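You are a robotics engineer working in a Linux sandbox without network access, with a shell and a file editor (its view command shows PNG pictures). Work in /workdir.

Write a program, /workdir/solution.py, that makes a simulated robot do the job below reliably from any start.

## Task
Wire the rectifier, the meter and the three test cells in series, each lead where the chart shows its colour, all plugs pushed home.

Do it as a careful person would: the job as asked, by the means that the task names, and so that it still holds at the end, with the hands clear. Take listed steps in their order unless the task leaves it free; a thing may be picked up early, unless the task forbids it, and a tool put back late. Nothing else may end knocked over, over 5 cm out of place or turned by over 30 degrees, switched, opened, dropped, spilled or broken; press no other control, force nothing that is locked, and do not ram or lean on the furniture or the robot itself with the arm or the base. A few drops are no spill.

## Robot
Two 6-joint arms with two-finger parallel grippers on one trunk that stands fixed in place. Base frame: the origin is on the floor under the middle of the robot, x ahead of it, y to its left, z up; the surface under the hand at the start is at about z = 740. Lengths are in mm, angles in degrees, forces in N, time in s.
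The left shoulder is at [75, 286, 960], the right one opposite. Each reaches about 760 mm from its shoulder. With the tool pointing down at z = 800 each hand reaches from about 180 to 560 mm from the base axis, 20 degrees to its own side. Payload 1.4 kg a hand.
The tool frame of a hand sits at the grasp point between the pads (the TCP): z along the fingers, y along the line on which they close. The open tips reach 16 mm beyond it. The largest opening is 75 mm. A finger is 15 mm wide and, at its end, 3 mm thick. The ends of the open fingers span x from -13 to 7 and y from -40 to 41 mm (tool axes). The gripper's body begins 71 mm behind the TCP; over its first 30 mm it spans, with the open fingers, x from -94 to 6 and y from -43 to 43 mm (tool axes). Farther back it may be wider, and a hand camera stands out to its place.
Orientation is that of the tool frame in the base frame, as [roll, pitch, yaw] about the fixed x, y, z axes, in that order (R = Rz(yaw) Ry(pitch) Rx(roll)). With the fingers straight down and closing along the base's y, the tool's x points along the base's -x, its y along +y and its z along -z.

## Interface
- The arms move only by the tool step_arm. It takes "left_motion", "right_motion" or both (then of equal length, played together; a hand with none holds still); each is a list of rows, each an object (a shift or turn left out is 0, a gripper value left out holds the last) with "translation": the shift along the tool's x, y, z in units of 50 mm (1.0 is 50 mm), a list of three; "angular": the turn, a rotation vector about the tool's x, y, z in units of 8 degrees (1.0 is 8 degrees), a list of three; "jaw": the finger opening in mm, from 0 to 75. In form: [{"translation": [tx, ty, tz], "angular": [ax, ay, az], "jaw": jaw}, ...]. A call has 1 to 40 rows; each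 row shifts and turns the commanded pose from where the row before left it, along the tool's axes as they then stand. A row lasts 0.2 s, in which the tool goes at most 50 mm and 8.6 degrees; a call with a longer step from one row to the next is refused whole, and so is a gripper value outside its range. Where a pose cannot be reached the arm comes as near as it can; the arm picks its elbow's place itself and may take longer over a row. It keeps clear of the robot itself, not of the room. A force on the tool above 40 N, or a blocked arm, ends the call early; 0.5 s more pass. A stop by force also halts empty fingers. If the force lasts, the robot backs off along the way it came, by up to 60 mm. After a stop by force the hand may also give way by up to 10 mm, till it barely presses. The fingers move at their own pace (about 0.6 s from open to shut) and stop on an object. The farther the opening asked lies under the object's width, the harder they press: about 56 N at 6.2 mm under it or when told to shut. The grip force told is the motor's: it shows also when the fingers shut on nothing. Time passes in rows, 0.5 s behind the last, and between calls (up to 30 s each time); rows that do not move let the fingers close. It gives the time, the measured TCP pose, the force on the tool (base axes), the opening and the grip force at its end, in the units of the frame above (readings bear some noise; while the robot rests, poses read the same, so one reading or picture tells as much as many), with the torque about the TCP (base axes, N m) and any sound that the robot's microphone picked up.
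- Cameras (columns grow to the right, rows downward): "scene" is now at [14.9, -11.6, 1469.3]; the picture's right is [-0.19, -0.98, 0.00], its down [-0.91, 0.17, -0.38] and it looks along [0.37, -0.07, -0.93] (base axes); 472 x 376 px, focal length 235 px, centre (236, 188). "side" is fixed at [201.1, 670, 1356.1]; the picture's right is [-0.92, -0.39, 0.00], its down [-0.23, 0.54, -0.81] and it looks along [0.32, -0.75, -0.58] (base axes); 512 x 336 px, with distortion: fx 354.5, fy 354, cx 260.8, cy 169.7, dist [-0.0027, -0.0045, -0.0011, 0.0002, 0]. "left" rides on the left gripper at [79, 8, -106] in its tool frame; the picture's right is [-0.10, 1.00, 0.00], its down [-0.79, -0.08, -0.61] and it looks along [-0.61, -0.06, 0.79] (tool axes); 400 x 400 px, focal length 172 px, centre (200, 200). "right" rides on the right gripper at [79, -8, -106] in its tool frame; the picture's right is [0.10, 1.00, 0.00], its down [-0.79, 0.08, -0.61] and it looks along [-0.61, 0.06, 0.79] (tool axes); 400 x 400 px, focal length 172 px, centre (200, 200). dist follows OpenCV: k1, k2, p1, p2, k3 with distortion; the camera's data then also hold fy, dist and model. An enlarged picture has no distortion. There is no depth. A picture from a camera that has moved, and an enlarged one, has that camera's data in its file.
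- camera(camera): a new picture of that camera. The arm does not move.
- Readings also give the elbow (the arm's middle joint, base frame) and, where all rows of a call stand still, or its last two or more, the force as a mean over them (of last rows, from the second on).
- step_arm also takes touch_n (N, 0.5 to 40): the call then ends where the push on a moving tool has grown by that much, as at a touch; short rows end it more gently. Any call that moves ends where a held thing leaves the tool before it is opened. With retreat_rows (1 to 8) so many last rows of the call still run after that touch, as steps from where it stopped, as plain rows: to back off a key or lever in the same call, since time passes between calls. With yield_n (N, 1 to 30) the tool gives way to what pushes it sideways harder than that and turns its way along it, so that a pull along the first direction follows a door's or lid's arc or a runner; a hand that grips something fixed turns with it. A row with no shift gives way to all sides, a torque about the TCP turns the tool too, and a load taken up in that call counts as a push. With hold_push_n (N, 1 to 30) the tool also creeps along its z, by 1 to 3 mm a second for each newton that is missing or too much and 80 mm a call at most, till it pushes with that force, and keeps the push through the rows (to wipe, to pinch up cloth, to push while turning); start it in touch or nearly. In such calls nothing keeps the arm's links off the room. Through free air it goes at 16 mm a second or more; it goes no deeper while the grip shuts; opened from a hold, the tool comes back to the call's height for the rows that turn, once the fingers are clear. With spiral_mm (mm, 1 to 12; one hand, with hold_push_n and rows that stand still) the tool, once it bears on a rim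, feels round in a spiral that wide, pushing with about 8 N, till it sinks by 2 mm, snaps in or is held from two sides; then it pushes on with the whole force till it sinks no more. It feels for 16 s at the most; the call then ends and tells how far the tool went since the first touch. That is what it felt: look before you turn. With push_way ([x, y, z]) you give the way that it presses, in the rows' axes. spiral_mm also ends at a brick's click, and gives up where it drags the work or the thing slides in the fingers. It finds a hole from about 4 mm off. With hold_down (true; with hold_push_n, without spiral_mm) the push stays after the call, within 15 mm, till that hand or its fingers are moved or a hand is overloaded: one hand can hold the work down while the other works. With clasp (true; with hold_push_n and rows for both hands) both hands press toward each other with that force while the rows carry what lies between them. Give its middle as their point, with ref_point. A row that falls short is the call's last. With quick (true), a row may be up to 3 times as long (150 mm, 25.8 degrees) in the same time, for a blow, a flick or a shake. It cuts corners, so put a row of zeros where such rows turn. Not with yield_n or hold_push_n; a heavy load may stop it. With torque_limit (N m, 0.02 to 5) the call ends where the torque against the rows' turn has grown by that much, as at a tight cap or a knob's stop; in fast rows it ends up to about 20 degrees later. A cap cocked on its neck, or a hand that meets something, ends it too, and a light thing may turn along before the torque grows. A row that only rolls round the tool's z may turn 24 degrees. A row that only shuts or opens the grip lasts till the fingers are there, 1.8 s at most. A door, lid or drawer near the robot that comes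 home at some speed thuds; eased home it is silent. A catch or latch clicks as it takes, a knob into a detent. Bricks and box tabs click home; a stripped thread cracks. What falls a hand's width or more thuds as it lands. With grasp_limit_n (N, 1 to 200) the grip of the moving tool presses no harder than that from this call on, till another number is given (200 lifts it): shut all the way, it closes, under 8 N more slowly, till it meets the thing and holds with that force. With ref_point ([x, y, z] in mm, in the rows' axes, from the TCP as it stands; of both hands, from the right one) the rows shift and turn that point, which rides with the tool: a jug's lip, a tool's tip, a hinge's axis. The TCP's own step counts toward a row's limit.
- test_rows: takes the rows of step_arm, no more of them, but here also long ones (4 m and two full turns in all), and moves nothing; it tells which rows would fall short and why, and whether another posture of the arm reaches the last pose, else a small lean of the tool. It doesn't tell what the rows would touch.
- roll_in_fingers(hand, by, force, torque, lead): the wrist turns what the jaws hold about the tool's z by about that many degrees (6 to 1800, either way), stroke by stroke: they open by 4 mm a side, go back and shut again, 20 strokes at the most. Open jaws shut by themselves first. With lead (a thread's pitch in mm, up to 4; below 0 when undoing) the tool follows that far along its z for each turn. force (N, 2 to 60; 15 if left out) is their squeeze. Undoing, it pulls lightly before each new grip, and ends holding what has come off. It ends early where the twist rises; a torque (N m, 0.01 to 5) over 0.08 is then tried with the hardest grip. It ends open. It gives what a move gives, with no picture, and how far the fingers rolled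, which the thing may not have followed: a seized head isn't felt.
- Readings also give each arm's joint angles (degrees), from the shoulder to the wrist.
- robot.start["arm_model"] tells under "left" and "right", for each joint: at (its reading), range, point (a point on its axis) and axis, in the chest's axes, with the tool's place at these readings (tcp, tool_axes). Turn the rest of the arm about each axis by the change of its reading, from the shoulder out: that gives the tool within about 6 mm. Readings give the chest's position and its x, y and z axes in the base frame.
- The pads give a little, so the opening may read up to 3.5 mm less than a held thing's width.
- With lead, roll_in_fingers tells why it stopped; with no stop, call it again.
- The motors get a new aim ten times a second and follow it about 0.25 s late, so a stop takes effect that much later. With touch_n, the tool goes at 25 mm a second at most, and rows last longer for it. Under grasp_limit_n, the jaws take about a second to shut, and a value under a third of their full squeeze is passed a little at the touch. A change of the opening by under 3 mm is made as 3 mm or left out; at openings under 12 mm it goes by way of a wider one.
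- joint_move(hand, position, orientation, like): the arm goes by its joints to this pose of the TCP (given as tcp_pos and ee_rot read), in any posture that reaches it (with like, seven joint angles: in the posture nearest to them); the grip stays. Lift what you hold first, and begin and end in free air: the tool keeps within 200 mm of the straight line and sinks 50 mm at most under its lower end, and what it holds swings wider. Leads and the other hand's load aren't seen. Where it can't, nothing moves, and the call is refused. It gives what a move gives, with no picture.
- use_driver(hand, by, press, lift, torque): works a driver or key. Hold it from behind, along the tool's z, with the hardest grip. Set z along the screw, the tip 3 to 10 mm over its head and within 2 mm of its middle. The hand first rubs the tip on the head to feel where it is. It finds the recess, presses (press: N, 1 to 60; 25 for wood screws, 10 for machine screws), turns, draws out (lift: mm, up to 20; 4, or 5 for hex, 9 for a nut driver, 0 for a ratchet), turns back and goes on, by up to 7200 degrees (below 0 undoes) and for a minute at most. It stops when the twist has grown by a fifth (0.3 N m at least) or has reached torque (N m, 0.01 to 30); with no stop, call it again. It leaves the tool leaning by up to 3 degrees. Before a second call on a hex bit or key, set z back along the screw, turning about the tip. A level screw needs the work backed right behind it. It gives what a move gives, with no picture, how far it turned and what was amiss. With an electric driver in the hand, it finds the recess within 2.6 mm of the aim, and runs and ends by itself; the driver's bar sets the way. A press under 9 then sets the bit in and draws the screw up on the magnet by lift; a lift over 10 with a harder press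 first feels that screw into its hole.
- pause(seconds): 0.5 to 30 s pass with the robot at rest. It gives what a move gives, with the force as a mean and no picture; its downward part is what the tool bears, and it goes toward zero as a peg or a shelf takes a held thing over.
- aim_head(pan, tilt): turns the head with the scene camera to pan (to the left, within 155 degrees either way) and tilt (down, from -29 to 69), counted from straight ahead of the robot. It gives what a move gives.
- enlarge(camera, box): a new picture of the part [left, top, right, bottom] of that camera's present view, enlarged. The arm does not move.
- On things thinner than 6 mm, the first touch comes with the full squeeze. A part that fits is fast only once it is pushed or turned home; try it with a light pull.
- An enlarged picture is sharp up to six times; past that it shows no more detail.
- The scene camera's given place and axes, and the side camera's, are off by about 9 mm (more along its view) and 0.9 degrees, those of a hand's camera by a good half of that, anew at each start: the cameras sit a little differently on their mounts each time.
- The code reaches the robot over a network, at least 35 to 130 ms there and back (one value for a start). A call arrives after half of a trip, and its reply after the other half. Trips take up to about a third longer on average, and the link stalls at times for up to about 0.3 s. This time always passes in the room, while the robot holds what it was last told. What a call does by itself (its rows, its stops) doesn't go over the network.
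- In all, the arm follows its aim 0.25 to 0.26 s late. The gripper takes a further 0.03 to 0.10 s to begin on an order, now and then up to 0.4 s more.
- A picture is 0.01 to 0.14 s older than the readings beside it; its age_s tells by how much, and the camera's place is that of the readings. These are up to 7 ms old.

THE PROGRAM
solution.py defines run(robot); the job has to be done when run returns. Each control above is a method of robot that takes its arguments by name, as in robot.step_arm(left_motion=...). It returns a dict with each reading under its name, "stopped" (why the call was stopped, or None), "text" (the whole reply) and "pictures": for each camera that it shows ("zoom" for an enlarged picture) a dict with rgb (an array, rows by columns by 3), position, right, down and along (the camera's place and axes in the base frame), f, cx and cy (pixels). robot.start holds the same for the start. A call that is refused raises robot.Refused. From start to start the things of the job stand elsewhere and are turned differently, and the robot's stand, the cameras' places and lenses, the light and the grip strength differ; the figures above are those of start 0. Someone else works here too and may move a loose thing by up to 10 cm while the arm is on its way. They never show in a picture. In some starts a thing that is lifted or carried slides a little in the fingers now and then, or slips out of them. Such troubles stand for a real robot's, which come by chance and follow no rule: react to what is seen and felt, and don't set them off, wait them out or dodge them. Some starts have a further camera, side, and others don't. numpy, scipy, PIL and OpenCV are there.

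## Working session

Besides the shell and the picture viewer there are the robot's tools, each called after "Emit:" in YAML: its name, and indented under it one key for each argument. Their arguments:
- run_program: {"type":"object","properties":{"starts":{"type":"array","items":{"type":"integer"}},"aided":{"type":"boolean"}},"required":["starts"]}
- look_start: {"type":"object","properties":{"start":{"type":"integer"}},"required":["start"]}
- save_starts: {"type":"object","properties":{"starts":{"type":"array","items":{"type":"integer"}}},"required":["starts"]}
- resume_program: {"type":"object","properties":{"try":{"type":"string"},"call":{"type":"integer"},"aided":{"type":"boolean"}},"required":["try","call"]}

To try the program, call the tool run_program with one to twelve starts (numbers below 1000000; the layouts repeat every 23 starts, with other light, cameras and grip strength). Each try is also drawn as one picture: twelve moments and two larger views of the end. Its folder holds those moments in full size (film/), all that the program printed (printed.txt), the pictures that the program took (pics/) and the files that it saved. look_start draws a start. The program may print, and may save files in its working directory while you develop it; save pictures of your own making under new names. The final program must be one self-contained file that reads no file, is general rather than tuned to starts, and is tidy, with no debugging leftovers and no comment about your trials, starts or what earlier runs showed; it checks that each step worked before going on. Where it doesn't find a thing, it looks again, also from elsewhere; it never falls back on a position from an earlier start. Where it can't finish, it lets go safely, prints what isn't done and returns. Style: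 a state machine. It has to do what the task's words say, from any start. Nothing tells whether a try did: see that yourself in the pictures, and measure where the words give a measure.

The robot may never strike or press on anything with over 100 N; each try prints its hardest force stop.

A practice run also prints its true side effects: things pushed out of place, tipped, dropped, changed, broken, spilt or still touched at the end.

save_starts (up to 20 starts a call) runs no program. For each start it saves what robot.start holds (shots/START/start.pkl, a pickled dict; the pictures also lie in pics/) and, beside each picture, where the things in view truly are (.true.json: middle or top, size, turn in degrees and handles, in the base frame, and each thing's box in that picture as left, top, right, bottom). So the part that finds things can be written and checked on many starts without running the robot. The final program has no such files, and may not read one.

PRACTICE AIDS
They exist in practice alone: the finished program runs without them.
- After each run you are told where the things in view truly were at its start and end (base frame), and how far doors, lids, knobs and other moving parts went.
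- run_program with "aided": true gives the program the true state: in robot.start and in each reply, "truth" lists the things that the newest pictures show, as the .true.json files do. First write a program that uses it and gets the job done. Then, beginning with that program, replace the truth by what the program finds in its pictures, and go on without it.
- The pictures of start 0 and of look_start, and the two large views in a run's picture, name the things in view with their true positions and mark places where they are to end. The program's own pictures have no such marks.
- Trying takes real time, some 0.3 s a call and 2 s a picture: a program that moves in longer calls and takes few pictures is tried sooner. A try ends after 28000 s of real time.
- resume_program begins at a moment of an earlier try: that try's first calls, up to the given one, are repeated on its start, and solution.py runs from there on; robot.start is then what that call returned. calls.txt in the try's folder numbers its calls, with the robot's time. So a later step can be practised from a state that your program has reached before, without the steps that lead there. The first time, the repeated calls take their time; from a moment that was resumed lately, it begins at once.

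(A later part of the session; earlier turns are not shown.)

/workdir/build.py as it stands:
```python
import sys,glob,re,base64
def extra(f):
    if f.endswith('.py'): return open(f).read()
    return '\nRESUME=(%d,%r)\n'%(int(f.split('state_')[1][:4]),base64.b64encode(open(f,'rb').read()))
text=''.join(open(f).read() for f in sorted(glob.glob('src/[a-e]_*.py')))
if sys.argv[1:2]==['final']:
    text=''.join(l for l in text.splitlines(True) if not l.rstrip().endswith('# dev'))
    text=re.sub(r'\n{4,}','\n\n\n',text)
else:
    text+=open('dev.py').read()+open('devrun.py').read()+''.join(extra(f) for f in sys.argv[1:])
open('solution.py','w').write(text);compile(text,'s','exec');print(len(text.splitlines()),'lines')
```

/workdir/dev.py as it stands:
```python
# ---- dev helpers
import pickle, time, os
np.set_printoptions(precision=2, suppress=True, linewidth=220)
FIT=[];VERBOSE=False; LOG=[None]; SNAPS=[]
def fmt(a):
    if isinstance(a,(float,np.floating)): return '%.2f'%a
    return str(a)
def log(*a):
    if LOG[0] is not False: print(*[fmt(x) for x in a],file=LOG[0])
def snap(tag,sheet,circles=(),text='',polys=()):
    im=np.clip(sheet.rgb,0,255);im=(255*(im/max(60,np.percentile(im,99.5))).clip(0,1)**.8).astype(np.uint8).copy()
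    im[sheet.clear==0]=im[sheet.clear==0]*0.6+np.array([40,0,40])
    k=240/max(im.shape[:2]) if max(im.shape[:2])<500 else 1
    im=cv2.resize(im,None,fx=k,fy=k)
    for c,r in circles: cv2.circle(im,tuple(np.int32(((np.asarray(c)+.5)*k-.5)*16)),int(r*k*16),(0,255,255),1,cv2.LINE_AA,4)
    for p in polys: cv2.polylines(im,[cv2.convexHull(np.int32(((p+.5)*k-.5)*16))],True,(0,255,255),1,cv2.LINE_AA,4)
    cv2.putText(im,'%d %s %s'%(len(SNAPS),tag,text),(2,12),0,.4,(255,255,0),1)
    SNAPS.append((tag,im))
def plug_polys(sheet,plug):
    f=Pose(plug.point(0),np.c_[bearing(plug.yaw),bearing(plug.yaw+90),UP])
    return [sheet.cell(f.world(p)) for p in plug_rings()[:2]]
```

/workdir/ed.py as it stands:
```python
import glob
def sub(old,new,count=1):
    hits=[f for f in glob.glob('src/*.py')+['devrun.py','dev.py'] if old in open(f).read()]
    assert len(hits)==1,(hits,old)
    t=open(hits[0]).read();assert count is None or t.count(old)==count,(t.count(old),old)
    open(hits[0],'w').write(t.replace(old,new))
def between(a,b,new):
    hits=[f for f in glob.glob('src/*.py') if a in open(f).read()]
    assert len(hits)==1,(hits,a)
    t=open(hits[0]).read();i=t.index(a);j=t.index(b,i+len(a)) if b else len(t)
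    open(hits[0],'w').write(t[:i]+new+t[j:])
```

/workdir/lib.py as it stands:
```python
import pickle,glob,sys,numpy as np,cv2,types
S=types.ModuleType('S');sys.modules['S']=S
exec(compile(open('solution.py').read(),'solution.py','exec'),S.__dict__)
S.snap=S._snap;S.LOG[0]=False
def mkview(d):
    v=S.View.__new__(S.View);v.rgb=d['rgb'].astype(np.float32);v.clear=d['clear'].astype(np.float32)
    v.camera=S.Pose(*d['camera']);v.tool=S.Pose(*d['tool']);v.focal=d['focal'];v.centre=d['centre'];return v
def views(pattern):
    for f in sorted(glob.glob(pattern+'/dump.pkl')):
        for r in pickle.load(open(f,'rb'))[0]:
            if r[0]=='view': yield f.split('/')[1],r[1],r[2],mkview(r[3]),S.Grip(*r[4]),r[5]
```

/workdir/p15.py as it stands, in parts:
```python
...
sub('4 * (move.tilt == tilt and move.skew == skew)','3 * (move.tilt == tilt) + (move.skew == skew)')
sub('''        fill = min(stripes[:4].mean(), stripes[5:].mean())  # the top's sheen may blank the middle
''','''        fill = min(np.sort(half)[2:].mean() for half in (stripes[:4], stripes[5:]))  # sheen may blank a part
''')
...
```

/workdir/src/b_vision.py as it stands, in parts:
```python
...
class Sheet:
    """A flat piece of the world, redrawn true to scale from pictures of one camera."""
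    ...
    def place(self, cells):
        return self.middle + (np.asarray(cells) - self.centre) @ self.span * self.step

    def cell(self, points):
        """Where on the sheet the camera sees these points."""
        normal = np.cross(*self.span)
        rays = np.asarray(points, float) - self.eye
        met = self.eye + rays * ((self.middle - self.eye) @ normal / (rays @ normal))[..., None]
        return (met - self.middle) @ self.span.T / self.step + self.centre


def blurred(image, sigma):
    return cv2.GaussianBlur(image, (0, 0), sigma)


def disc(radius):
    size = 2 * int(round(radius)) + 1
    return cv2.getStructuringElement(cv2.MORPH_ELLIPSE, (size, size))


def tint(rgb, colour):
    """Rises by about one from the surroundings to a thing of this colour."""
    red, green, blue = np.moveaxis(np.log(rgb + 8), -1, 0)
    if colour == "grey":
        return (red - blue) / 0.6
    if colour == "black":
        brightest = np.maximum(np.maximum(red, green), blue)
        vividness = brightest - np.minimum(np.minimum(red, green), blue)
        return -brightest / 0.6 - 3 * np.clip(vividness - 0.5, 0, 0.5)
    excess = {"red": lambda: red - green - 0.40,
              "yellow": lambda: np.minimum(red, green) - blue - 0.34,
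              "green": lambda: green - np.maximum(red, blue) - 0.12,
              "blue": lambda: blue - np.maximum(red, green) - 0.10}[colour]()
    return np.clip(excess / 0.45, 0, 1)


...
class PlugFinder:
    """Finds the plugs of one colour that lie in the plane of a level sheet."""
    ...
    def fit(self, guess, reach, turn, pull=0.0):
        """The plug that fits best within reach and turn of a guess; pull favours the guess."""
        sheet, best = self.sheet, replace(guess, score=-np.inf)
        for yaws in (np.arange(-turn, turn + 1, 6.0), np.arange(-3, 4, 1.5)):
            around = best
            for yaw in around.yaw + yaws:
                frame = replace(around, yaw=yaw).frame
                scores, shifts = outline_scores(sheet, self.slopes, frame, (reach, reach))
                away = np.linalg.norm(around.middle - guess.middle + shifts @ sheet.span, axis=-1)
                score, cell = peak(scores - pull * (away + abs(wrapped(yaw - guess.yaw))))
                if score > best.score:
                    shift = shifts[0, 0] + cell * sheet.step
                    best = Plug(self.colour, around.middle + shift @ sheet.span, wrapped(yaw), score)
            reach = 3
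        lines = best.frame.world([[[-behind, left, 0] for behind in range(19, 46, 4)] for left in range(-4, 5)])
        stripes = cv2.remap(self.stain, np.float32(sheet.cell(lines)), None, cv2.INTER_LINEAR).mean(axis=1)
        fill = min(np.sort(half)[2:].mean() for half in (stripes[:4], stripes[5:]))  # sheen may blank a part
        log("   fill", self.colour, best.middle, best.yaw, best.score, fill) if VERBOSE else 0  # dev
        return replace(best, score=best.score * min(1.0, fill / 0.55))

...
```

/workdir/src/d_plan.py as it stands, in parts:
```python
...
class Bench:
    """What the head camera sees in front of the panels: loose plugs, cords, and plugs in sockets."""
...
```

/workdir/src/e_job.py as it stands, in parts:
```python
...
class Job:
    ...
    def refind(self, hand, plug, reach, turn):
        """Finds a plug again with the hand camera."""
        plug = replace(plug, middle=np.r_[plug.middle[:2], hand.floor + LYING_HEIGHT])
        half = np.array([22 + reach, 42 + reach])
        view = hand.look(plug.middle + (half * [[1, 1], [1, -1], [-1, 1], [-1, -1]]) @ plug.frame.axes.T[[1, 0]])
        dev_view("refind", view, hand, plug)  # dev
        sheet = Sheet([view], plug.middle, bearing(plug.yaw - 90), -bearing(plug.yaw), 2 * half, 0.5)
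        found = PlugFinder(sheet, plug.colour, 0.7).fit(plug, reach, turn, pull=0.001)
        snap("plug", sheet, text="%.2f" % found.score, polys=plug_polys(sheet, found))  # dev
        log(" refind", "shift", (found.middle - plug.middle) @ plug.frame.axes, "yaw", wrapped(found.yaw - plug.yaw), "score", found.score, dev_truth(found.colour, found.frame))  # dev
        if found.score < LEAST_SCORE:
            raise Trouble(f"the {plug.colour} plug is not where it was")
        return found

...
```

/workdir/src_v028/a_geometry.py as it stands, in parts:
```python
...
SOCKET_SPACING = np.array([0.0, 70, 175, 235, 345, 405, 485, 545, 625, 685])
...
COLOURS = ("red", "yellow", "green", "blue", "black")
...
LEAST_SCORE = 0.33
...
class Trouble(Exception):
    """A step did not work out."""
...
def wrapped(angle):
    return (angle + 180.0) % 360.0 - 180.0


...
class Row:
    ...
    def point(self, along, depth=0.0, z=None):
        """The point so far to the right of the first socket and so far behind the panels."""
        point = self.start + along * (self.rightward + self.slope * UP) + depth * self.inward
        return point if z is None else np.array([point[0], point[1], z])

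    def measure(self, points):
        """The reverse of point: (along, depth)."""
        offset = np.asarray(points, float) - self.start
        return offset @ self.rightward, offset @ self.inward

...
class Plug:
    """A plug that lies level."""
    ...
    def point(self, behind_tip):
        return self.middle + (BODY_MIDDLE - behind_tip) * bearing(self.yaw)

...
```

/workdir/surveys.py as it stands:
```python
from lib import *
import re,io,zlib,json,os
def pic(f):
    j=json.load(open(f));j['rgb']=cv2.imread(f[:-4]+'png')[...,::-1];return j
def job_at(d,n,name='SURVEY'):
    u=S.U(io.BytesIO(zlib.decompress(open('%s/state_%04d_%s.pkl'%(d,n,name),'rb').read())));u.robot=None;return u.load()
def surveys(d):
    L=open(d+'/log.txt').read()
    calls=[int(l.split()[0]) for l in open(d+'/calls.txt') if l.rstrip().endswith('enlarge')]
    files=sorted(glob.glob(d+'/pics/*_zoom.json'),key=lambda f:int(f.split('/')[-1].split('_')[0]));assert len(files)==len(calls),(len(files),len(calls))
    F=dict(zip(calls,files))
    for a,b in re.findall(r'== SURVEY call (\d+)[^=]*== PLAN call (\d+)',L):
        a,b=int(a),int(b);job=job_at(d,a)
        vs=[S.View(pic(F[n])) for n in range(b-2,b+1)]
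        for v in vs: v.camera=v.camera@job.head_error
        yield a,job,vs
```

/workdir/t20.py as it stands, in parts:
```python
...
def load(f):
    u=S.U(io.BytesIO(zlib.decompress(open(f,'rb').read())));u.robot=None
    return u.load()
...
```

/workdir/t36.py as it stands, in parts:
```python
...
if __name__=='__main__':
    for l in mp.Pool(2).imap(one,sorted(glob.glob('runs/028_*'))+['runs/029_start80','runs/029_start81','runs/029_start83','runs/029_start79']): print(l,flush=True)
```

```bash
cd /workdir; cat > t37.py <<'E'
from surveys import *
def show(d,call,c):
    for a,job,vs in surveys(d):
        if a!=call: continue
        found={};s0=S.PlugFinder.search
        def search(self,allowed):
            r=s0(self,allowed);found[self.colour]=(r,self.stain);return r
        S.PlugFinder.search=search
        b=S.Bench(vs,job.row,job.wiring,job.snapped,set(),[]);S.PlugFinder.search=s0
        im=np.clip(b.sheet.rgb*1.4,0,255).astype(np.uint8).copy();o=[]
        for p in found[c][0][:4]:
            x,y=np.int32(b.sheet.cell(p.middle));pad=lambda i:cv2.resize(cv2.getRectSubPix(i,(70,90),(int(x),int(y))),None,fx=2.5,fy=2.5)
            t=pad(im);cv2.putText(t,'%.2f'%p.score,(2,14),0,.5,(255,255,0),1)
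            o.append(np.vstack([t,pad(np.uint8(255*found[c][1]))[...,None].repeat(3,2)]))
            print(d,c,p.score,b.sheet.rgb[y-5:y+5,x-4:x+5].mean(axis=(0,1)),'bg',np.median(b.sheet.rgb[y-30:y+30,x-30:x+30],axis=(0,1)))
        return o
ims=show('runs/029_start81',301,'green')+show('runs/028_start74',174,'black')+show('runs/028_start63',74,'black')[2:]+show('runs/029_start81',126,'black')[1:2]
cv2.imwrite('v/a.png',np.hstack(ims)[...,::-1])
E
python3 t37.py
```

```text
runs/029_start81 green 0.5449173 [ 62.72 131.5   90.59] bg [123.35 117.68 104.1 ]
runs/029_start81 green 0.3500398 [39.78 71.51 54.48] bg [107.35 102.59  89.65]
runs/028_start74 black 0.8656646609306335 [87.71 87.7  94.13] bg [184.59 176.01 161.17]
runs/028_start74 black 0.5839532613754272 [94.33 78.45 74.69] bg [193.93 182.28 167.17]
runs/028_start74 black 0.48804078 [57.12 56.94 61.28] bg [87.1  81.15 76.78]
runs/028_start63 black 0.8557794094085693 [27.8  27.07 28.66] bg [66.66 61.49 52.16]
runs/028_start63 black 0.8505274057388306 [38.07 37.41 39.1 ] bg [85.78 80.56 70.58]
runs/028_start63 black 0.5635707378387451 [60.4  58.49 55.39] bg [118.67 113.   100.54]
runs/028_start63 black 0.48542204 [59.94 55.71 46.55] bg [116.55 110.66  98.73]
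runs/029_start81 black 0.875445544719696 [ 93.4   94.08 104.65] bg [205.12 196.33 185.69]
runs/029_start81 black 0.571425 [50.96 50.57 56.17] bg [89.86 94.45 77.2 ]
```

View /workdir/v/a.png

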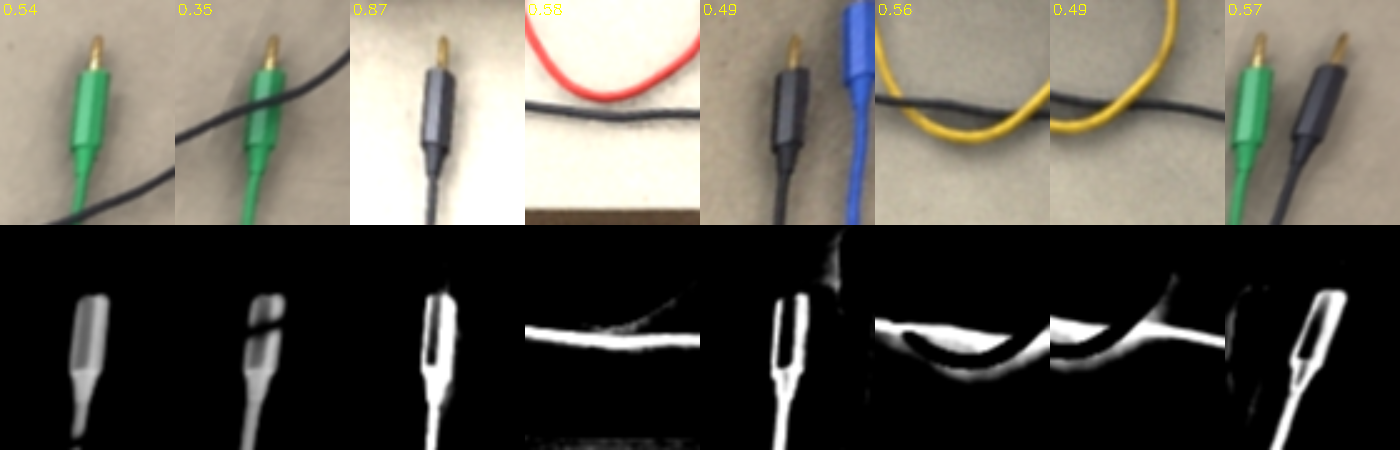

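```bash
cd /workdir; cat > t38.py <<'E'
# labelled bench set: first survey of each run + later ones, with the plugs that have not been moved
from surveys import *
out=[]
for d in sorted(glob.glob('runs/02[489]_*')):
    truth=pickle.load(open(d+'/dump.pkl','rb'))[2]
    L=open(d+'/log.txt').read();keep=0
    T={c:[(np.array(t['centre']),t['yaw']+90) for t in truth if t['name']==c+' plug'] for c in S.COLOURS}
    for n,(a,job,vs) in enumerate(surveys(d)):
        before=L[:L.index('== SURVEY call %d '%a)]
        moved=set(re.findall(r'^plan \w+ (\w+)',before,re.M))
        if n not in (0,3,6) or (n and 'black' in moved): continue
        row=job.row;mid=row.point(np.mean(S.BENCH_ALONG),np.mean(S.BENCH_DEPTH),745.5)
        sh=S.Sheet(vs,mid,row.rightward,-row.inward,(np.ptp(S.BENCH_ALONG)+40,np.ptp(S.BENCH_DEPTH)+60),1.0)
        h,w=sh.clear.shape;al,dp=row.measure(sh.place(np.stack(np.meshgrid(np.arange(w),np.arange(h)),-1)))
        table=((al>-235)&(al<935)&(dp>-288)&(dp<-6)).astype(np.uint8)
        for k in getattr(job,'snapped',None) or getattr(job,'home',[]):
            e=sh.cell([row.point(S.SOCKET_SPACING[k],x) for x in (0,-40)]);cv2.line(table,*(tuple(np.int32(q)) for q in e),0,18)
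        sh.rgb=sh.rgb.astype(np.float16)
        out.append((d[5:]+'_%d'%n,sh.__dict__,table,{c:T[c] for c in T if (n==0 or c=='black') and len(T[c])==2}))
pickle.dump(out,open('labelled.pkl','wb'));print(len(out))
E
python3 t38.py; cat > t39.py <<'E'
from lib import *
B=pickle.load(open('labelled.pkl','rb'))
def sheet(b):
    s=S.Sheet.__new__(S.Sheet);s.__dict__=dict(b[1]);s.rgb=s.rgb.astype(np.float32);return s
if __name__=='__main__':
    R={c:[] for c in S.COLOURS+('bg',)}
    for b in B:
        if not b[0].endswith('_0'): continue
        s=sheet(b);lg=np.log(S.blurred(s.rgb,.7)+8)
        for c,ts in b[3].items():
            for cen,yaw in ts:
                p=S.Plug(c,cen,yaw);x,y=np.int32(s.cell(cen));w=lg[y-12:y+13,x-12:x+13].reshape(-1,3);bg=np.median(lg[y-40:y+40,x-40:x+40].reshape(-1,3),axis=0)
                dist=np.linalg.norm((w-w.mean(1,keepdims=True))-(bg-bg.mean()),axis=1) if c!='black' else -w.max(1)
                v=w[np.argsort(-dist)[:170]]
                R[c].append(np.median(np.c_[v[:,0]-v[:,1],v[:,2]-v[:,1],v.max(1)-bg.max()],axis=0));R['bg'].append([bg[0]-bg[1],bg[2]-bg[1],0])
    for c,v in R.items(): print(c,'R-G',np.percentile(v,[0,5,50,95,100],axis=0)[:,0],'B-G',np.percentile(v,[0,5,50,95,100],axis=0)[:,1],'L',np.percentile(v,[0,50,100],axis=0)[:,2])
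E
python3 t39.py
```

```text
58
red R-G [0.85 0.9  1.01 1.13 1.22] B-G [-0.14 -0.12 -0.07 -0.    0.02] L [-0.13  0.14  0.27]
yellow R-G [0.14 0.18 0.22 0.28 0.3 ] B-G [-1.23 -1.17 -1.   -0.82 -0.72] L [-0.    0.2   0.38]
green R-G [-0.95 -0.91 -0.77 -0.71 -0.65] B-G [-0.59 -0.56 -0.49 -0.43 -0.41] L [-0.24 -0.11 -0.02]
blue R-G [-0.48 -0.43 -0.38 -0.32 -0.26] B-G [0.54 0.56 0.63 0.67 0.67] L [0.01 0.16 0.35]
black R-G [0.01 0.02 0.07 0.13 0.21] B-G [-0.07 -0.05  0.    0.08  0.1 ] L [-1.2  -0.96 -0.84]
bg R-G [0.03 0.05 0.09 0.16 0.19] B-G [-0.24 -0.21 -0.14 -0.07 -0.05] L [0. 0. 0.]
```

```bash
cd /workdir; cat > p16.py <<'E'
from ed import *
sub('''"green": lambda: green - np.maximum(red, blue) - 0.12,''','''"green": lambda: np.minimum(green - red, 2 * (green - blue)) - 0.20,''')
sub('''        fill = min(np.sort(half)[2:].mean() for half in (stripes[:4], stripes[5:]))  # sheen may blank a part
''','''        fill = min(stripes[:4].mean(), stripes[5:].mean())  # the top's sheen may blank the middle
''')
sub('''        if found.score < LEAST_SCORE:
            raise Trouble(f"the {plug.colour} plug is not''','''        if found.score < 0.6 * LEAST_SCORE:
            raise Trouble(f"the {plug.colour} plug is not''')
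E
python3 p16.py; python3 build.py; cat > t40.py <<'E'
from t39 import *
import multiprocessing as mp
cols=sys.argv[1].split(',');variant=sys.argv[2] if len(sys.argv)>2 else ''
if variant:
    th,k=map(float,variant.split(','))
    s0=S.stain
    def stain(sheet,colour):
        if colour!='black': return s0(sheet,colour)
        rgb=S.blurred(sheet.rgb,.7)
        darkness=cv2.morphologyEx(np.log(rgb.max(axis=2)+8),cv2.MORPH_BLACKHAT,S.disc(14/sheet.step))
        vivid=sum(S.tint(rgb,o) for o in S.COLOURS[:3])+np.maximum(S.tint(rgb,'blue')-th,0)
        return np.clip((darkness-.3)/.4-k*vivid,0,1)*sheet.clear
    S.stain=stain
def one(b):
    s=sheet(b);o=[]
    for c in cols:
        if c not in b[3]: continue
        ps=S.PlugFinder(s,c,1.0).search(b[2]);tr=[];fa=[0]
        for cen,yaw in b[3][c]:
            m=[p for p in ps if np.linalg.norm((p.middle-cen)[:2])<14 and abs(S.wrapped(p.yaw-yaw))<15];tr.append(m[0].score if m else 0)
            ps=[p for p in ps if not m or p is not m[0]]
        o.append((b[0],c,min(tr),max([0]+[p.score for p in ps])))
    return o
R=sum(mp.Pool(2).map(one,B),[])
for c in cols:
    r=[x for x in R if x[1]==c]
    print(variant,c,len(r),'worst margins',*['%s %.2f/%.2f'%(x[0][4:],x[2],x[3]) for x in sorted(r,key=lambda x:x[2]-max(x[3],.33))[:6]],sep=' | ')
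E
time python3 t40.py green,black; python3 t40.py black 0.4,3; python3 t40.py black 0.6,3
```

```text
1684 lines
 | green | 32 | worst margins | start84_0 0.72/0.00 | start70_0 0.74/0.00 | start67_0 0.75/0.00 | start41_0 0.75/0.00 | start65_0 0.75/0.00 | start40_0 0.75/0.00
 | black | 58 | worst margins | start40_6 0.00/0.84 | start40_3 0.00/0.82 | start74_3 0.00/0.45 | start44_6 0.40/0.00 | start44_3 0.41/0.00 | start44_0 0.42/0.00
0.4,3 | black | 58 | worst margins | start40_6 0.00/0.84 | start40_3 0.00/0.82 | start74_3 0.00/0.45 | start44_6 0.40/0.00 | start44_3 0.41/0.00 | start44_0 0.42/0.00
0.6,3 | black | 58 | worst margins | start40_6 0.00/0.84 | start40_3 0.00/0.82 | start74_3 0.00/0.45 | start44_6 0.40/0.00 | start44_3 0.41/0.00 | start44_0 0.42/0.00
real	1m5.518s
user	1m53.119s
sys	0m1.816s
```

```bash
cd /workdir; python3 - <<'E'
t=open('t40.py').read()
a=t.index("        darkness=");b=t.index("    S.stain=stain")
t=t[:a]+'''        lg=np.log(rgb+8);cool=lg[...,2]-lg[...,0];cool=np.clip(cool-np.median(cool),0,th)
        darkness=cv2.morphologyEx(lg.max(axis=2)-k*cool,cv2.MORPH_BLACKHAT,S.disc(14/sheet.step))
        vivid=sum(S.tint(rgb,o) for o in S.COLOURS[:4])
        return np.clip((darkness-.3)/.4-3*vivid,0,1)*sheet.clear
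'''+t[b:]
t=t.replace("    s=sheet(b);o=[]","    s=sheet(b);o=[]\n    if b[0][4:] in ('start40_3','start40_6'): return o").replace("[:6]]","[:9]]")
open('t40.py','w').write(t)
E
python3 t40.py black; python3 t40.py black 0.3,1; python3 t40.py black 0.3,1.6;
```

```text
 | black | 56 | worst margins | start74_3 0.00/0.45 | start44_6 0.40/0.00 | start44_3 0.41/0.00 | start44_0 0.42/0.00 | start45_3 0.43/0.00 | start45_0 0.45/0.00 | start45_6 0.45/0.00 | start74_0 0.47/0.00 | start74_6 0.54/0.00
0.3,1 | black | 56 | worst margins | start42_0 0.87/0.64 | start39_3 0.88/0.64 | start65_0 0.84/0.60 | start74_3 0.70/0.46 | start42_6 0.86/0.61 | start40_0 0.88/0.57 | start42_3 0.87/0.55 | start83_0 0.88/0.55 | start47_0 0.85/0.51
0.3,1.6 | black | 56 | worst margins | start41_0 0.83/0.63 | start42_6 0.86/0.64 | start42_0 0.87/0.64 | start65_0 0.84/0.60 | start42_3 0.87/0.59 | start47_0 0.85/0.51 | start74_3 0.83/0.45 | start82_0 0.84/0.46 | start40_0 0.88/0.49
```

```bash
cd /workdir && ls && wc -l src/*.py && cat src/b_vision.py
```

```text
base.py
benches.pkl
build.py
dev.py
devrun.py
ed.py
kin.py
labelled.pkl
lg.sh
lib.py
mont.py
off.py
p1.py
p10.py
p11.py
p12.py
p13.py
p14.py
p15.py
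p16.py
p2.py
p3.py
p4.py
p5.py
p6.py
p7.py
p8.py
p9.py
pics
reach.py
runs
shots
show12.py
show12b.py
solution.py
src
src_v021
src_v022
src_v022b
src_v024
src_v028
start0
surveys.py
t1.py
t10.py
t11.py
t12.py
t13.py
t14.py
t15.py
t16.py
t17.py
t18.py
t19.py
t2.py
t20.py
t21.py
t22.py
t23.py
t24.py
t25.py
t26.py
t27.py
t28.py
t29.py
t3.py
t30.py
t31.py
t32.py
t33.py
t34.py
t35.py
t36.py
t37.py
t38.py
t39.py
t4.py
t40.py
t5.py
t6.py
t7.py
t8.py
t9.py
v
x_a.py
x_b.py
x_c.py
x_d.py
x_fault.py
x_fric.py
x_meas.py
x_push.py
  184 src/a_geometry.py
  375 src/b_vision.py
  238 src/c_motion.py
  328 src/d_plan.py
  478 src/e_job.py
 1603 total
# ---------------------------------------------------------------------------------- pictures

class View:
    """A picture, the camera that took it, and which of its pixels are not hidden by the hand."""

    def __init__(self, picture):
        self.rgb = np.asarray(picture["rgb"], np.float32)
        self.camera = Pose(np.array(picture["position"], float),
                           orthonormal([picture["right"], picture["down"], picture["along"]]))
        self.focal = picture["f"]
        self.centre = np.array([picture["cx"], picture["cy"]]) - 0.5
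        self.clear = np.ones(self.rgb.shape[:2], np.float32)
        self.tool = None

    @property
    def lens(self):
        return self.focal, np.array(self.rgb.shape[1::-1], float)

    def pixel(self, points):
        local = self.camera.local(points)
        return local[..., :2] / np.maximum(local[..., 2:], 1.0) * self.focal + self.centre

    def hide(self, outline, margin):
        """Marks a polygon, widened by so many pixels, as hidden."""
        corners = [np.int32(np.round(outline))]
        cv2.fillPoly(self.clear, corners, 0)
        cv2.polylines(self.clear, corners, True, 0, max(1, int(round(2 * margin))))


def zoom_box(camera, lens, points):
    """The part of a camera's picture, of the picture's own shape, that holds these points."""
    focal, size = lens
    local = camera.local(points)
    pixels = np.clip(local[:, :2] / np.maximum(local[:, 2:], 1.0) * focal + size / 2, 0, size)
    half = size / 2 * np.clip((np.ptp(pixels, axis=0) / size).max(), 1 / 6, 1)
    middle = np.clip((pixels.min(axis=0) + pixels.max(axis=0)) / 2, half, size - half)
    return [int(round(edge)) for edge in (*(middle - half), *(middle + half))]


class Sheet:
    """A flat piece of the world, redrawn true to scale from pictures of one camera."""

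    def __init__(self, views, middle, across, down, size, step):
        self.eye, self.step = views[0].camera.place, step
        self.middle, self.span = np.asarray(middle, float), np.array([across, down])
        half = np.ceil(np.asarray(size) / 2 / step).astype(int)
        self.centre = half.astype(float)
        grid = self.place(np.stack(np.meshgrid(np.arange(2 * half[0] + 1), np.arange(2 * half[1] + 1)), -1))
        self.rgb = np.zeros(grid.shape, np.float32)
        self.clear = np.zeros(grid.shape[:2], np.float32)
        for view in views:
            where = view.pixel(grid).astype(np.float32)
            rgb = cv2.remap(view.rgb, where, None, cv2.INTER_LINEAR, borderMode=cv2.BORDER_REPLICATE)
            clear = cv2.remap(view.clear, where, None, cv2.INTER_LINEAR) > 0.99
            both = clear & (self.clear > 0)
            if both.sum() > 200:
                rgb *= np.median((self.rgb[both] + 4) / (rgb[both] + 4), axis=0)
            fresh = self.clear == 0
            self.rgb[fresh], self.clear[fresh] = rgb[fresh], clear[fresh]

    def place(self, cells):
        return self.middle + (np.asarray(cells) - self.centre) @ self.span * self.step

    def cell(self, points):
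        """Where on the sheet the camera sees these points."""
        normal = np.cross(*self.span)
        rays = np.asarray(points, float) - self.eye
        met = self.eye + rays * ((self.middle - self.eye) @ normal / (rays @ normal))[..., None]
        return (met - self.middle) @ self.span.T / self.step + self.centre


def blurred(image, sigma):
    return cv2.GaussianBlur(image, (0, 0), sigma)


def disc(radius):
    size = 2 * int(round(radius)) + 1
    return cv2.getStructuringElement(cv2.MORPH_ELLIPSE, (size, size))


def tint(rgb, colour):
    """Rises by about one from the surroundings to a thing of this colour."""
    red, green, blue = np.moveaxis(np.log(rgb + 8), -1, 0)
    if colour == "grey":
        return (red - blue) / 0.6
    if colour == "black":
        brightest = np.maximum(np.maximum(red, green), blue)
        vividness = brightest - np.minimum(np.minimum(red, green), blue)
        return -brightest / 0.6 - 3 * np.clip(vividness - 0.5, 0, 0.5)
    excess = {"red": lambda: red - green - 0.40,
              "yellow": lambda: np.minimum(red, green) - blue - 0.34,
              "green": lambda: np.minimum(green - red, 2 * (green - blue)) - 0.20,
              "blue": lambda: blue - np.maximum(red, green) - 0.10}[colour]()
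    return np.clip(excess / 0.45, 0, 1)


def stain(sheet, colour):
    """Between 0 and 1: how much each cell looks like a plug or cord of this colour."""
    rgb = blurred(sheet.rgb, 0.7)
    if colour != "black":
        return tint(rgb, colour) * sheet.clear
    darkness = cv2.morphologyEx(np.log(rgb.max(axis=2) + 8), cv2.MORPH_BLACKHAT, disc(14 / sheet.step))
    vivid = sum(tint(rgb, other) for other in COLOURS if other != colour)
    return np.clip((darkness - 0.3) / 0.4 - 3 * vivid, 0, 1) * sheet.clear


def edges(sheet, colour, sigma):
    """The slopes (across, down) toward this colour, of about unit size at any clear edge."""
    cells = sigma / sheet.step
    image = blurred(tint(blurred(sheet.rgb, 0.7), colour), cells)
    slopes = np.stack(np.gradient(image)[::-1]) * (cells / 0.4)
    clear = cv2.erode(sheet.clear, disc(cells))
    return (slopes / np.sqrt((slopes ** 2).sum(0) + 0.4 ** 2) * clear).astype(np.float32)


def ring_contrast(image, clear, inner, outer, scale, spokes=24):
    """For each cell as a middle: how much the inner circle exceeds the outer, and the share seen."""
    total, seen = np.zeros_like(image), np.zeros_like(image)
    both = np.dstack([image, clear])
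    for angle in np.arange(spokes) * 2 * np.pi / spokes:
        near, far = (cv2.warpAffine(both, np.array([[1, 0, -r * np.cos(angle)], [0, 1, -r * np.sin(angle)]]),
                                    image.shape[::-1]) for r in (inner, outer))
        visible = near[..., 1] * far[..., 1]
        step = near[..., 0] - far[..., 0]
        total += visible * step / (np.abs(step) + scale)
        seen += visible
    return total / spokes, seen / spokes


def disc_scores(sheet, colour, blur):
    """How well a socket's disc of this colour fits round each cell, and the share of its rim seen."""
    image = blurred(tint(sheet.rgb, colour), blur / sheet.step)
    return ring_contrast(image, sheet.clear, (DISC_RADIUS - 1.3 * blur) / sheet.step,
                         (DISC_RADIUS + 1.3 * blur) / sheet.step, 0.3, 24 if blur > 0.6 else 48)


def peak(image, around=None, reach=0):
    """The highest value (within reach of a cell, if given) and where it lies, between the cells."""
    low = np.zeros(2, int)
    if around is not None:
        low = np.clip(np.round(around - reach).astype(int), 0, np.array(image.shape[::-1]) - 1)
        image = image[low[1]:low[1] + int(2 * reach) + 1, low[0]:low[0] + int(2 * reach) + 1]
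    row, column = np.unravel_index(np.argmax(image), image.shape)
    cell = np.array([column, row], float)
    for k, (line, at) in enumerate(((image[row], column), (image[:, column], row))):
        if 0 < at < len(line) - 1:
            bend = 2 * line[at] - line[at - 1] - line[at + 1]
            cell[k] += (line[at + 1] - line[at - 1]) / (2 * bend + 1e-9)
    return float(image[row, column]), cell + low


def match_row(scores, offsets, scales, slopes, bends, reach):
    """Slides a row of marks, each with its own scores, within reach of a sheet's middle.

    The row may be scaled, sloped and bent by perspective. Gives the best mean score and the cells.
    """
    pad = 2 * int(np.abs(offsets).max()) + max(reach)
    padded = [np.pad(cv2.dilate(score, disc(2)), pad) for score in scores]
    corner = np.array(scores[0].shape[::-1]) // 2 - reach
    best = (-np.inf, None)
    for scale, slope, bend in itertools.product(scales, slopes, bends):
        corners = corner + np.round(np.outer(offsets * scale / (1 + bend * offsets), [1, slope])).astype(int)
        total = sum(score[y:y + 2 * reach[1], x:x + 2 * reach[0]] for score, (x, y) in zip(padded, corners + pad))
        if total.max() / len(scores) > best[0]:
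            value, cell = peak(total)
            best = (value / len(scores), corners + cell)
    return best


# ---------------------------------------------------------------------------------- finding things

def sight_sockets(views, guess, sockets, depths, bends, reach):
    """Looks for these sockets near a guessed row. Gives those found and the rays to them."""
    spacing = SOCKET_SPACING[sockets]
    about = spacing.mean()
    size = (2.3 * np.abs(spacing - about).max() + 2 * reach[0], 2 * reach[1] + 60)
    best = (-np.inf,)
    for depth in depths:
        sheet = Sheet(views, guess.point(about, depth), guess.rightward, -UP, size, 1.0)
        by_colour = {colour: disc_scores(sheet, colour, 1.0)[0] for colour in set(SOCKET_DISCS)}
        scores = [np.maximum(by_colour[SOCKET_DISCS[k]] - 0.2, 0) for k in sockets]
        value, cells = match_row(scores, spacing - about, np.arange(0.91, 1.095, 0.015),
                                 np.arange(-0.135, 0.14, 0.015), bends, reach)
        if value > best[0]:
            best = (value, sheet, scores, cells)
    _, sheet, scores, cells = best
    values, cells = (np.array(part) for part in zip(*(peak(score, cell, 6) for score, cell in zip(scores, cells))))
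    found = values > 0.22
    snap("sockets", sheet, [(cell, 12) for cell in cells[found]], str(values))  # dev
    return np.array(sockets)[found], unit(sheet.place(cells[found]) - sheet.eye)


def find_row(views, guess):
    """The row of sockets as the head camera sees it, or None."""
    found, rays = sight_sockets(views, guess, np.arange(len(SOCKET_NAMES)), (-70, 0, 70), [0], (170, 80))
    if len(found) < 8:
        return None

    def misfit(x):
        offsets = Row(x[:3], x[3], x[4]).holes()[found] - views[0].camera.place
        return np.r_[np.cross(rays, offsets).ravel(), 0.03 * (x[3] - guess.yaw)]

    fit = least_squares(misfit, np.r_[guess.start, guess.yaw, 0.0], loss="soft_l1", f_scale=0.5)
    misses = np.linalg.norm(fit.fun[:-1].reshape(-1, 3), axis=1)
    log("row", found, fit.x, misses)  # dev
    return Row(fit.x[:3], fit.x[3], fit.x[4]) if (misses < 2.5).sum() >= 8 else None


def read_wiring(view, row):
    """Reads the chart behind the row: for each colour the two sockets it joins, or None."""
    sheet = Sheet([view], row.point(ROW_MIDDLE, 190, TABLE_Z + 270), row.rightward, -UP, (760, 320), 1.2)
    light = blurred(np.log(sheet.rgb.max(axis=2) + 8), 0.7)
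    inside = ring_contrast(light, sheet.clear, 2.0, 5.7, 0.15)[0]
    outside = -ring_contrast(light, sheet.clear, 5.7, 9.0, 0.15)[0]
    rings = np.maximum(np.minimum(inside, outside), 0)
    value, cells = match_row([rings] * len(SOCKET_NAMES), (SOCKET_SPACING - ROW_MIDDLE) / sheet.step,
                             np.arange(0.54, 0.76, 0.007), np.arange(-0.08, 0.085, 0.01), [0], (140, 130))
    paper = np.median(cv2.getRectSubPix(sheet.rgb, (200, 100), tuple(cells.mean(axis=0))), axis=(0, 1))
    fits = np.zeros((len(cells), len(COLOURS)))
    for k, cell in enumerate(cells):
        patch = cv2.getRectSubPix(sheet.rgb, (15, 9), tuple(cell + [0, 33 / sheet.step])).mean(axis=0)
        line = patch[np.argmin(patch.min(axis=1))] * 150 / paper
        fits[k, :-1] = [tint(line, colour) for colour in COLOURS[:-1]]
        fits[k, -1] = np.clip(2 - line.max() / 60, 0, 1) * (1 - fits[k].max())
    _, slots = linear_sum_assignment(np.repeat(fits, 2, axis=1), maximize=True)
    log("chart", value, fits[np.arange(len(cells)), slots // 2], np.sort(fits, 1)[:, -2].max(), slots // 2)  # dev
    if value < 0.2 or fits[np.arange(len(cells)), slots // 2].min() < 0.3:
        return None
    return {colour: tuple(int(k) for k in np.flatnonzero(slots // 2 == n)) for n, colour in enumerate(COLOURS)}


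def outline_scores(sheet, slopes, frame, reach):
    """How well the outline of a plug with these axes fits, for each shift on the sheet within reach."""
    shapes = [sheet.cell(frame.world(points)) for points in plug_rings()]
    low = np.floor(np.vstack(shapes).min(axis=0)).astype(int) - 3
    size = np.ceil(np.vstack(shapes).max(axis=0)).astype(int) + 4 - low
    plug, cord = np.zeros(size[::-1], np.uint8), np.zeros(size[::-1], np.uint8)
    for image, shape in zip((plug, plug, cord), shapes):
        hull = cv2.convexHull(np.int32(np.round((shape - low + 0.5) * 4 - 0.5)))
        fine = cv2.fillConvexPoly(np.zeros(4 * size[::-1], np.uint8), hull, 255)
        np.maximum(image, cv2.resize(fine, tuple(size), interpolation=cv2.INTER_AREA), out=image)
    normals = np.stack(np.gradient(plug.astype(np.float32))[::-1]) * (cord == 0)
    reach = np.round(np.asarray(reach) / sheet.step).astype(int)
    window = np.array([[1, 0, reach[0] - low[0]], [0, 1, reach[1] - low[1]]], float)
    total = sum(cv2.matchTemplate(cv2.warpAffine(slope, window, tuple(size + 2 * reach)), normal, cv2.TM_CCORR)
                for slope, normal in zip(slopes, normals))
    shifts = np.stack(np.meshgrid(*(np.arange(-n, n + 1) * sheet.step for n in reach)), -1)
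    return total / np.hypot(*normals).sum(), shifts


class PlugFinder:
    """Finds the plugs of one colour that lie in the plane of a level sheet."""

    def __init__(self, sheet, colour, sigma):
        self.sheet, self.colour = sheet, colour
        self.stain, self.slopes = stain(sheet, colour), edges(sheet, colour, sigma)

    def fit(self, guess, reach, turn, pull=0.0):
        """The plug that fits best within reach and turn of a guess; pull favours the guess."""
        sheet, best = self.sheet, replace(guess, score=-np.inf)
        for yaws in (np.arange(-turn, turn + 1, 6.0), np.arange(-3, 4, 1.5)):
            around = best
            for yaw in around.yaw + yaws:
                frame = replace(around, yaw=yaw).frame
                scores, shifts = outline_scores(sheet, self.slopes, frame, (reach, reach))
                away = np.linalg.norm(around.middle - guess.middle + shifts @ sheet.span, axis=-1)
                score, cell = peak(scores - pull * (away + abs(wrapped(yaw - guess.yaw))))
                if score > best.score:
                    shift = shifts[0, 0] + cell * sheet.step
                    best = Plug(self.colour, around.middle + shift @ sheet.span, wrapped(yaw), score)
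            reach = 3
        lines = best.frame.world([[[-behind, left, 0] for behind in range(19, 46, 4)] for left in range(-4, 5)])
        stripes = cv2.remap(self.stain, np.float32(sheet.cell(lines)), None, cv2.INTER_LINEAR).mean(axis=1)
        fill = min(stripes[:4].mean(), stripes[5:].mean())  # the top's sheen may blank the middle
        log("   fill", self.colour, best.middle, best.yaw, best.score, fill) if VERBOSE else 0  # dev
        return replace(best, score=best.score * min(1.0, fill / 0.55))

    def search(self, allowed):
        """All plugs that lie on the allowed cells, the surest first."""
        step = self.sheet.step
        filled = cv2.morphologyEx(self.stain, cv2.MORPH_CLOSE, disc(3 / step))
        bulk = blurred(cv2.erode(filled, disc(3 / step)), 5 / step) * allowed
        plugs = []
        for _ in range(12):
            value, cell = peak(bulk)
            if value < 0.03:
                break
            cv2.circle(bulk, tuple(np.int32(cell)), int(15 / step), 0, -1)
            plugs.append(self.fit(Plug(self.colour, self.sheet.place(cell), 0.0), 14, 177))
        distinct = []
        for plug in sorted(plugs, key=lambda plug: -plug.score):
            on_allowed = cv2.getRectSubPix(allowed, (1, 1), tuple(self.sheet.cell(plug.middle)))[0, 0]
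            if on_allowed and plug.score > LEAST_SCORE and not any(plug.overlaps(other) for other in distinct):
                distinct.append(plug)
        return distinct


def finger_outlines(opening, points=FINGER):
    return [(points + [0, opening / 2, 0]) * [1, side, 1] for side in (1, -1)]


def find_camera_shift(shots):
    """How far a hand camera sits from its given place (tool axes), from (view, opening) pairs."""
    counts = (8, 4, 4, 3, 12, 10)
    points = np.vstack([np.linspace(a, b, n + 2)[1:-1] for a, b, n in zip(FINGER, FINGER[1:], counts)])
    ahead = points + 0.1 * np.repeat(unit(np.diff(FINGER, axis=0)), counts, axis=0)
    best = np.zeros(3)
    for spacing, steps, width in ((2.0, 9, 1.6), (0.8, 3, 0.7), (0.3, 3, 0.4)):
        shifts = best + spacing * np.array(list(itertools.product(range(-steps, steps + 1), repeat=3)))
        scores = np.zeros(len(shifts))
        for view, opening in shots:
            light = blurred(np.log(view.rgb.max(axis=2) + 8), 1.0)
            for side, here, there in zip((1, -1), finger_outlines(opening, points), finger_outlines(opening, ahead)):
                pixels = view.pixel(view.tool.world(here - shifts[:, None]))
                along = unit(view.pixel(view.tool.world(there - shifts[:, None])) - pixels)
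                outward = along[..., ::-1] * [side, -side] * width * view.focal / 140
                outer, inner = (cv2.remap(light, np.float32(pixels + sign * outward), None, cv2.INTER_LINEAR,
                                          borderMode=cv2.BORDER_REPLICATE) for sign in (1, -1))
                scores += np.tanh((outer - inner) / 0.5).mean(axis=1) / (2 * len(shots))
        best = shifts[np.argmax(scores)]
    log("camera", best, scores.max())  # dev
    return best if scores.max() > 0.2 else None


def fit_grip(view, grip):
    """Refits a held plug by the rims of its body. Gives the grip and its score.

    The front's upper rim and the rear's lower one stand against other colours; the rear's upper
    rim shows only as a change of light.
    """
    behind = np.repeat([BODY_FRONT, BODY_REAR, BODY_REAR], [15, 10, 10])
    angles = np.radians(np.r_[np.linspace(40, 140, 15), np.linspace(205, 240, 5), np.linspace(300, 335, 5),
                              np.linspace(45, 135, 10)])
    rims, inside = (np.c_[PINCH - behind, radius * np.cos(angles), radius * np.sin(angles)] for radius in (5.65, 5.0))
    pinch = Pose(grip.frame.world([-PINCH, 0, 0]), grip.frame.axes)
    inward = unit(view.pixel((view.tool @ pinch).world(inside)) - view.pixel((view.tool @ pinch).world(rims)))
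    rgb = blurred(view.rgb, 1.0)
    paint, light = np.tanh(2 * tint(rgb, grip.colour)), np.log(rgb.max(axis=2) + 8)
    if grip.colour == "black":
        paint = tint(rgb, "black") - 2 * tint(rgb, "grey")
    best = np.zeros(4)  # shifts forward, to the left and up, and the pitch
    for blur, steps, counts in ((0.4, (4, 0.6, 0.4, 1.5), (1, 1, 11, 7)), (0.22, (1.0, 0.25, 0.2, 0.6), (4, 3, 6, 3))):
        sigma = blur * view.focal / 135
        slopes = np.gradient(blurred(np.dstack([paint, 2 * light]), sigma) * sigma / 0.4, axis=(1, 0))
        trials = best + steps * np.array(list(itertools.product(*(range(-n, n + 1) for n in counts))))
        turns = Rotation.from_euler("y", -trials[:, 3:], degrees=True).as_matrix()
        where = np.float32(view.pixel((view.tool @ pinch).world(rims @ turns.transpose(0, 2, 1) + trials[:, None, :3])))
        rises = sum(cv2.remap(slope, where, None, cv2.INTER_LINEAR) * way[:, None] for slope, way in zip(slopes, inward.T))
        contrast = np.c_[rises[:, :25, 0], np.abs(rises[:, 25:, 1])]
        weights = np.repeat([1.0, 1.0, 0.4], [15, 10, 10]) * view.clear[tuple(np.int32(where[len(where) // 2].T[::-1]))]
        scores = contrast / np.hypot(contrast, 0.4) @ weights / (weights.sum() + 1)
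        chosen = np.argmax(scores - 0.015 * np.log1p((trials / [3.0, 1.0, 0.8, 2.5]) ** 2).sum(axis=1))
        best = trials[chosen]
    log("  grip fit", best, scores[chosen])  # dev
    FIT[:] = [best, where[chosen][weights > 0]]  # dev
    tip = best[:3] + turns[chosen] @ [PINCH, 0, 0]
    return Grip(grip.colour, pinch.world(tip), grip.tilt - best[3]), scores[chosen]


def find_hole(view, grip, guess, yaw, colour, reach):
    """Finds a socket's hole, seen past the held plug, within reach of a guess. None if it is hidden."""
    for points in plug_rings():
        pixels = view.pixel(view.tool.world(grip.frame.world(points)))
        view.hide(cv2.convexHull(np.float32(pixels))[:, 0], 0.5 * view.focal / 155)
    size = 2 * (reach + DISC_RADIUS + 2)
    sheet = Sheet([view], guess, bearing(yaw - 90), -UP, (size, size), 0.2)
    rim, rim_seen = disc_scores(sheet, colour, 0.45)
    light = blurred(np.log(sheet.rgb.max(axis=2) + 8), 0.25 / sheet.step)
    hole, hole_seen = ring_contrast(-light, sheet.clear, (HOLE_RADIUS - 0.5) / sheet.step,
                                    (HOLE_RADIUS + 0.45) / sheet.step, 0.3)
    score, cell = peak(rim - 0.3 * rim_seen + 0.3 * (hole - 0.3 * hole_seen), sheet.centre, reach / sheet.step)
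    snap("hole", sheet, [(cell, DISC_RADIUS / sheet.step), (cell, HOLE_RADIUS / sheet.step), (sheet.cell(view.tool.world(grip.tip)), 2)], "%.3f" % score)  # dev
    return sheet.place(cell) if score > 0.03 else None
```

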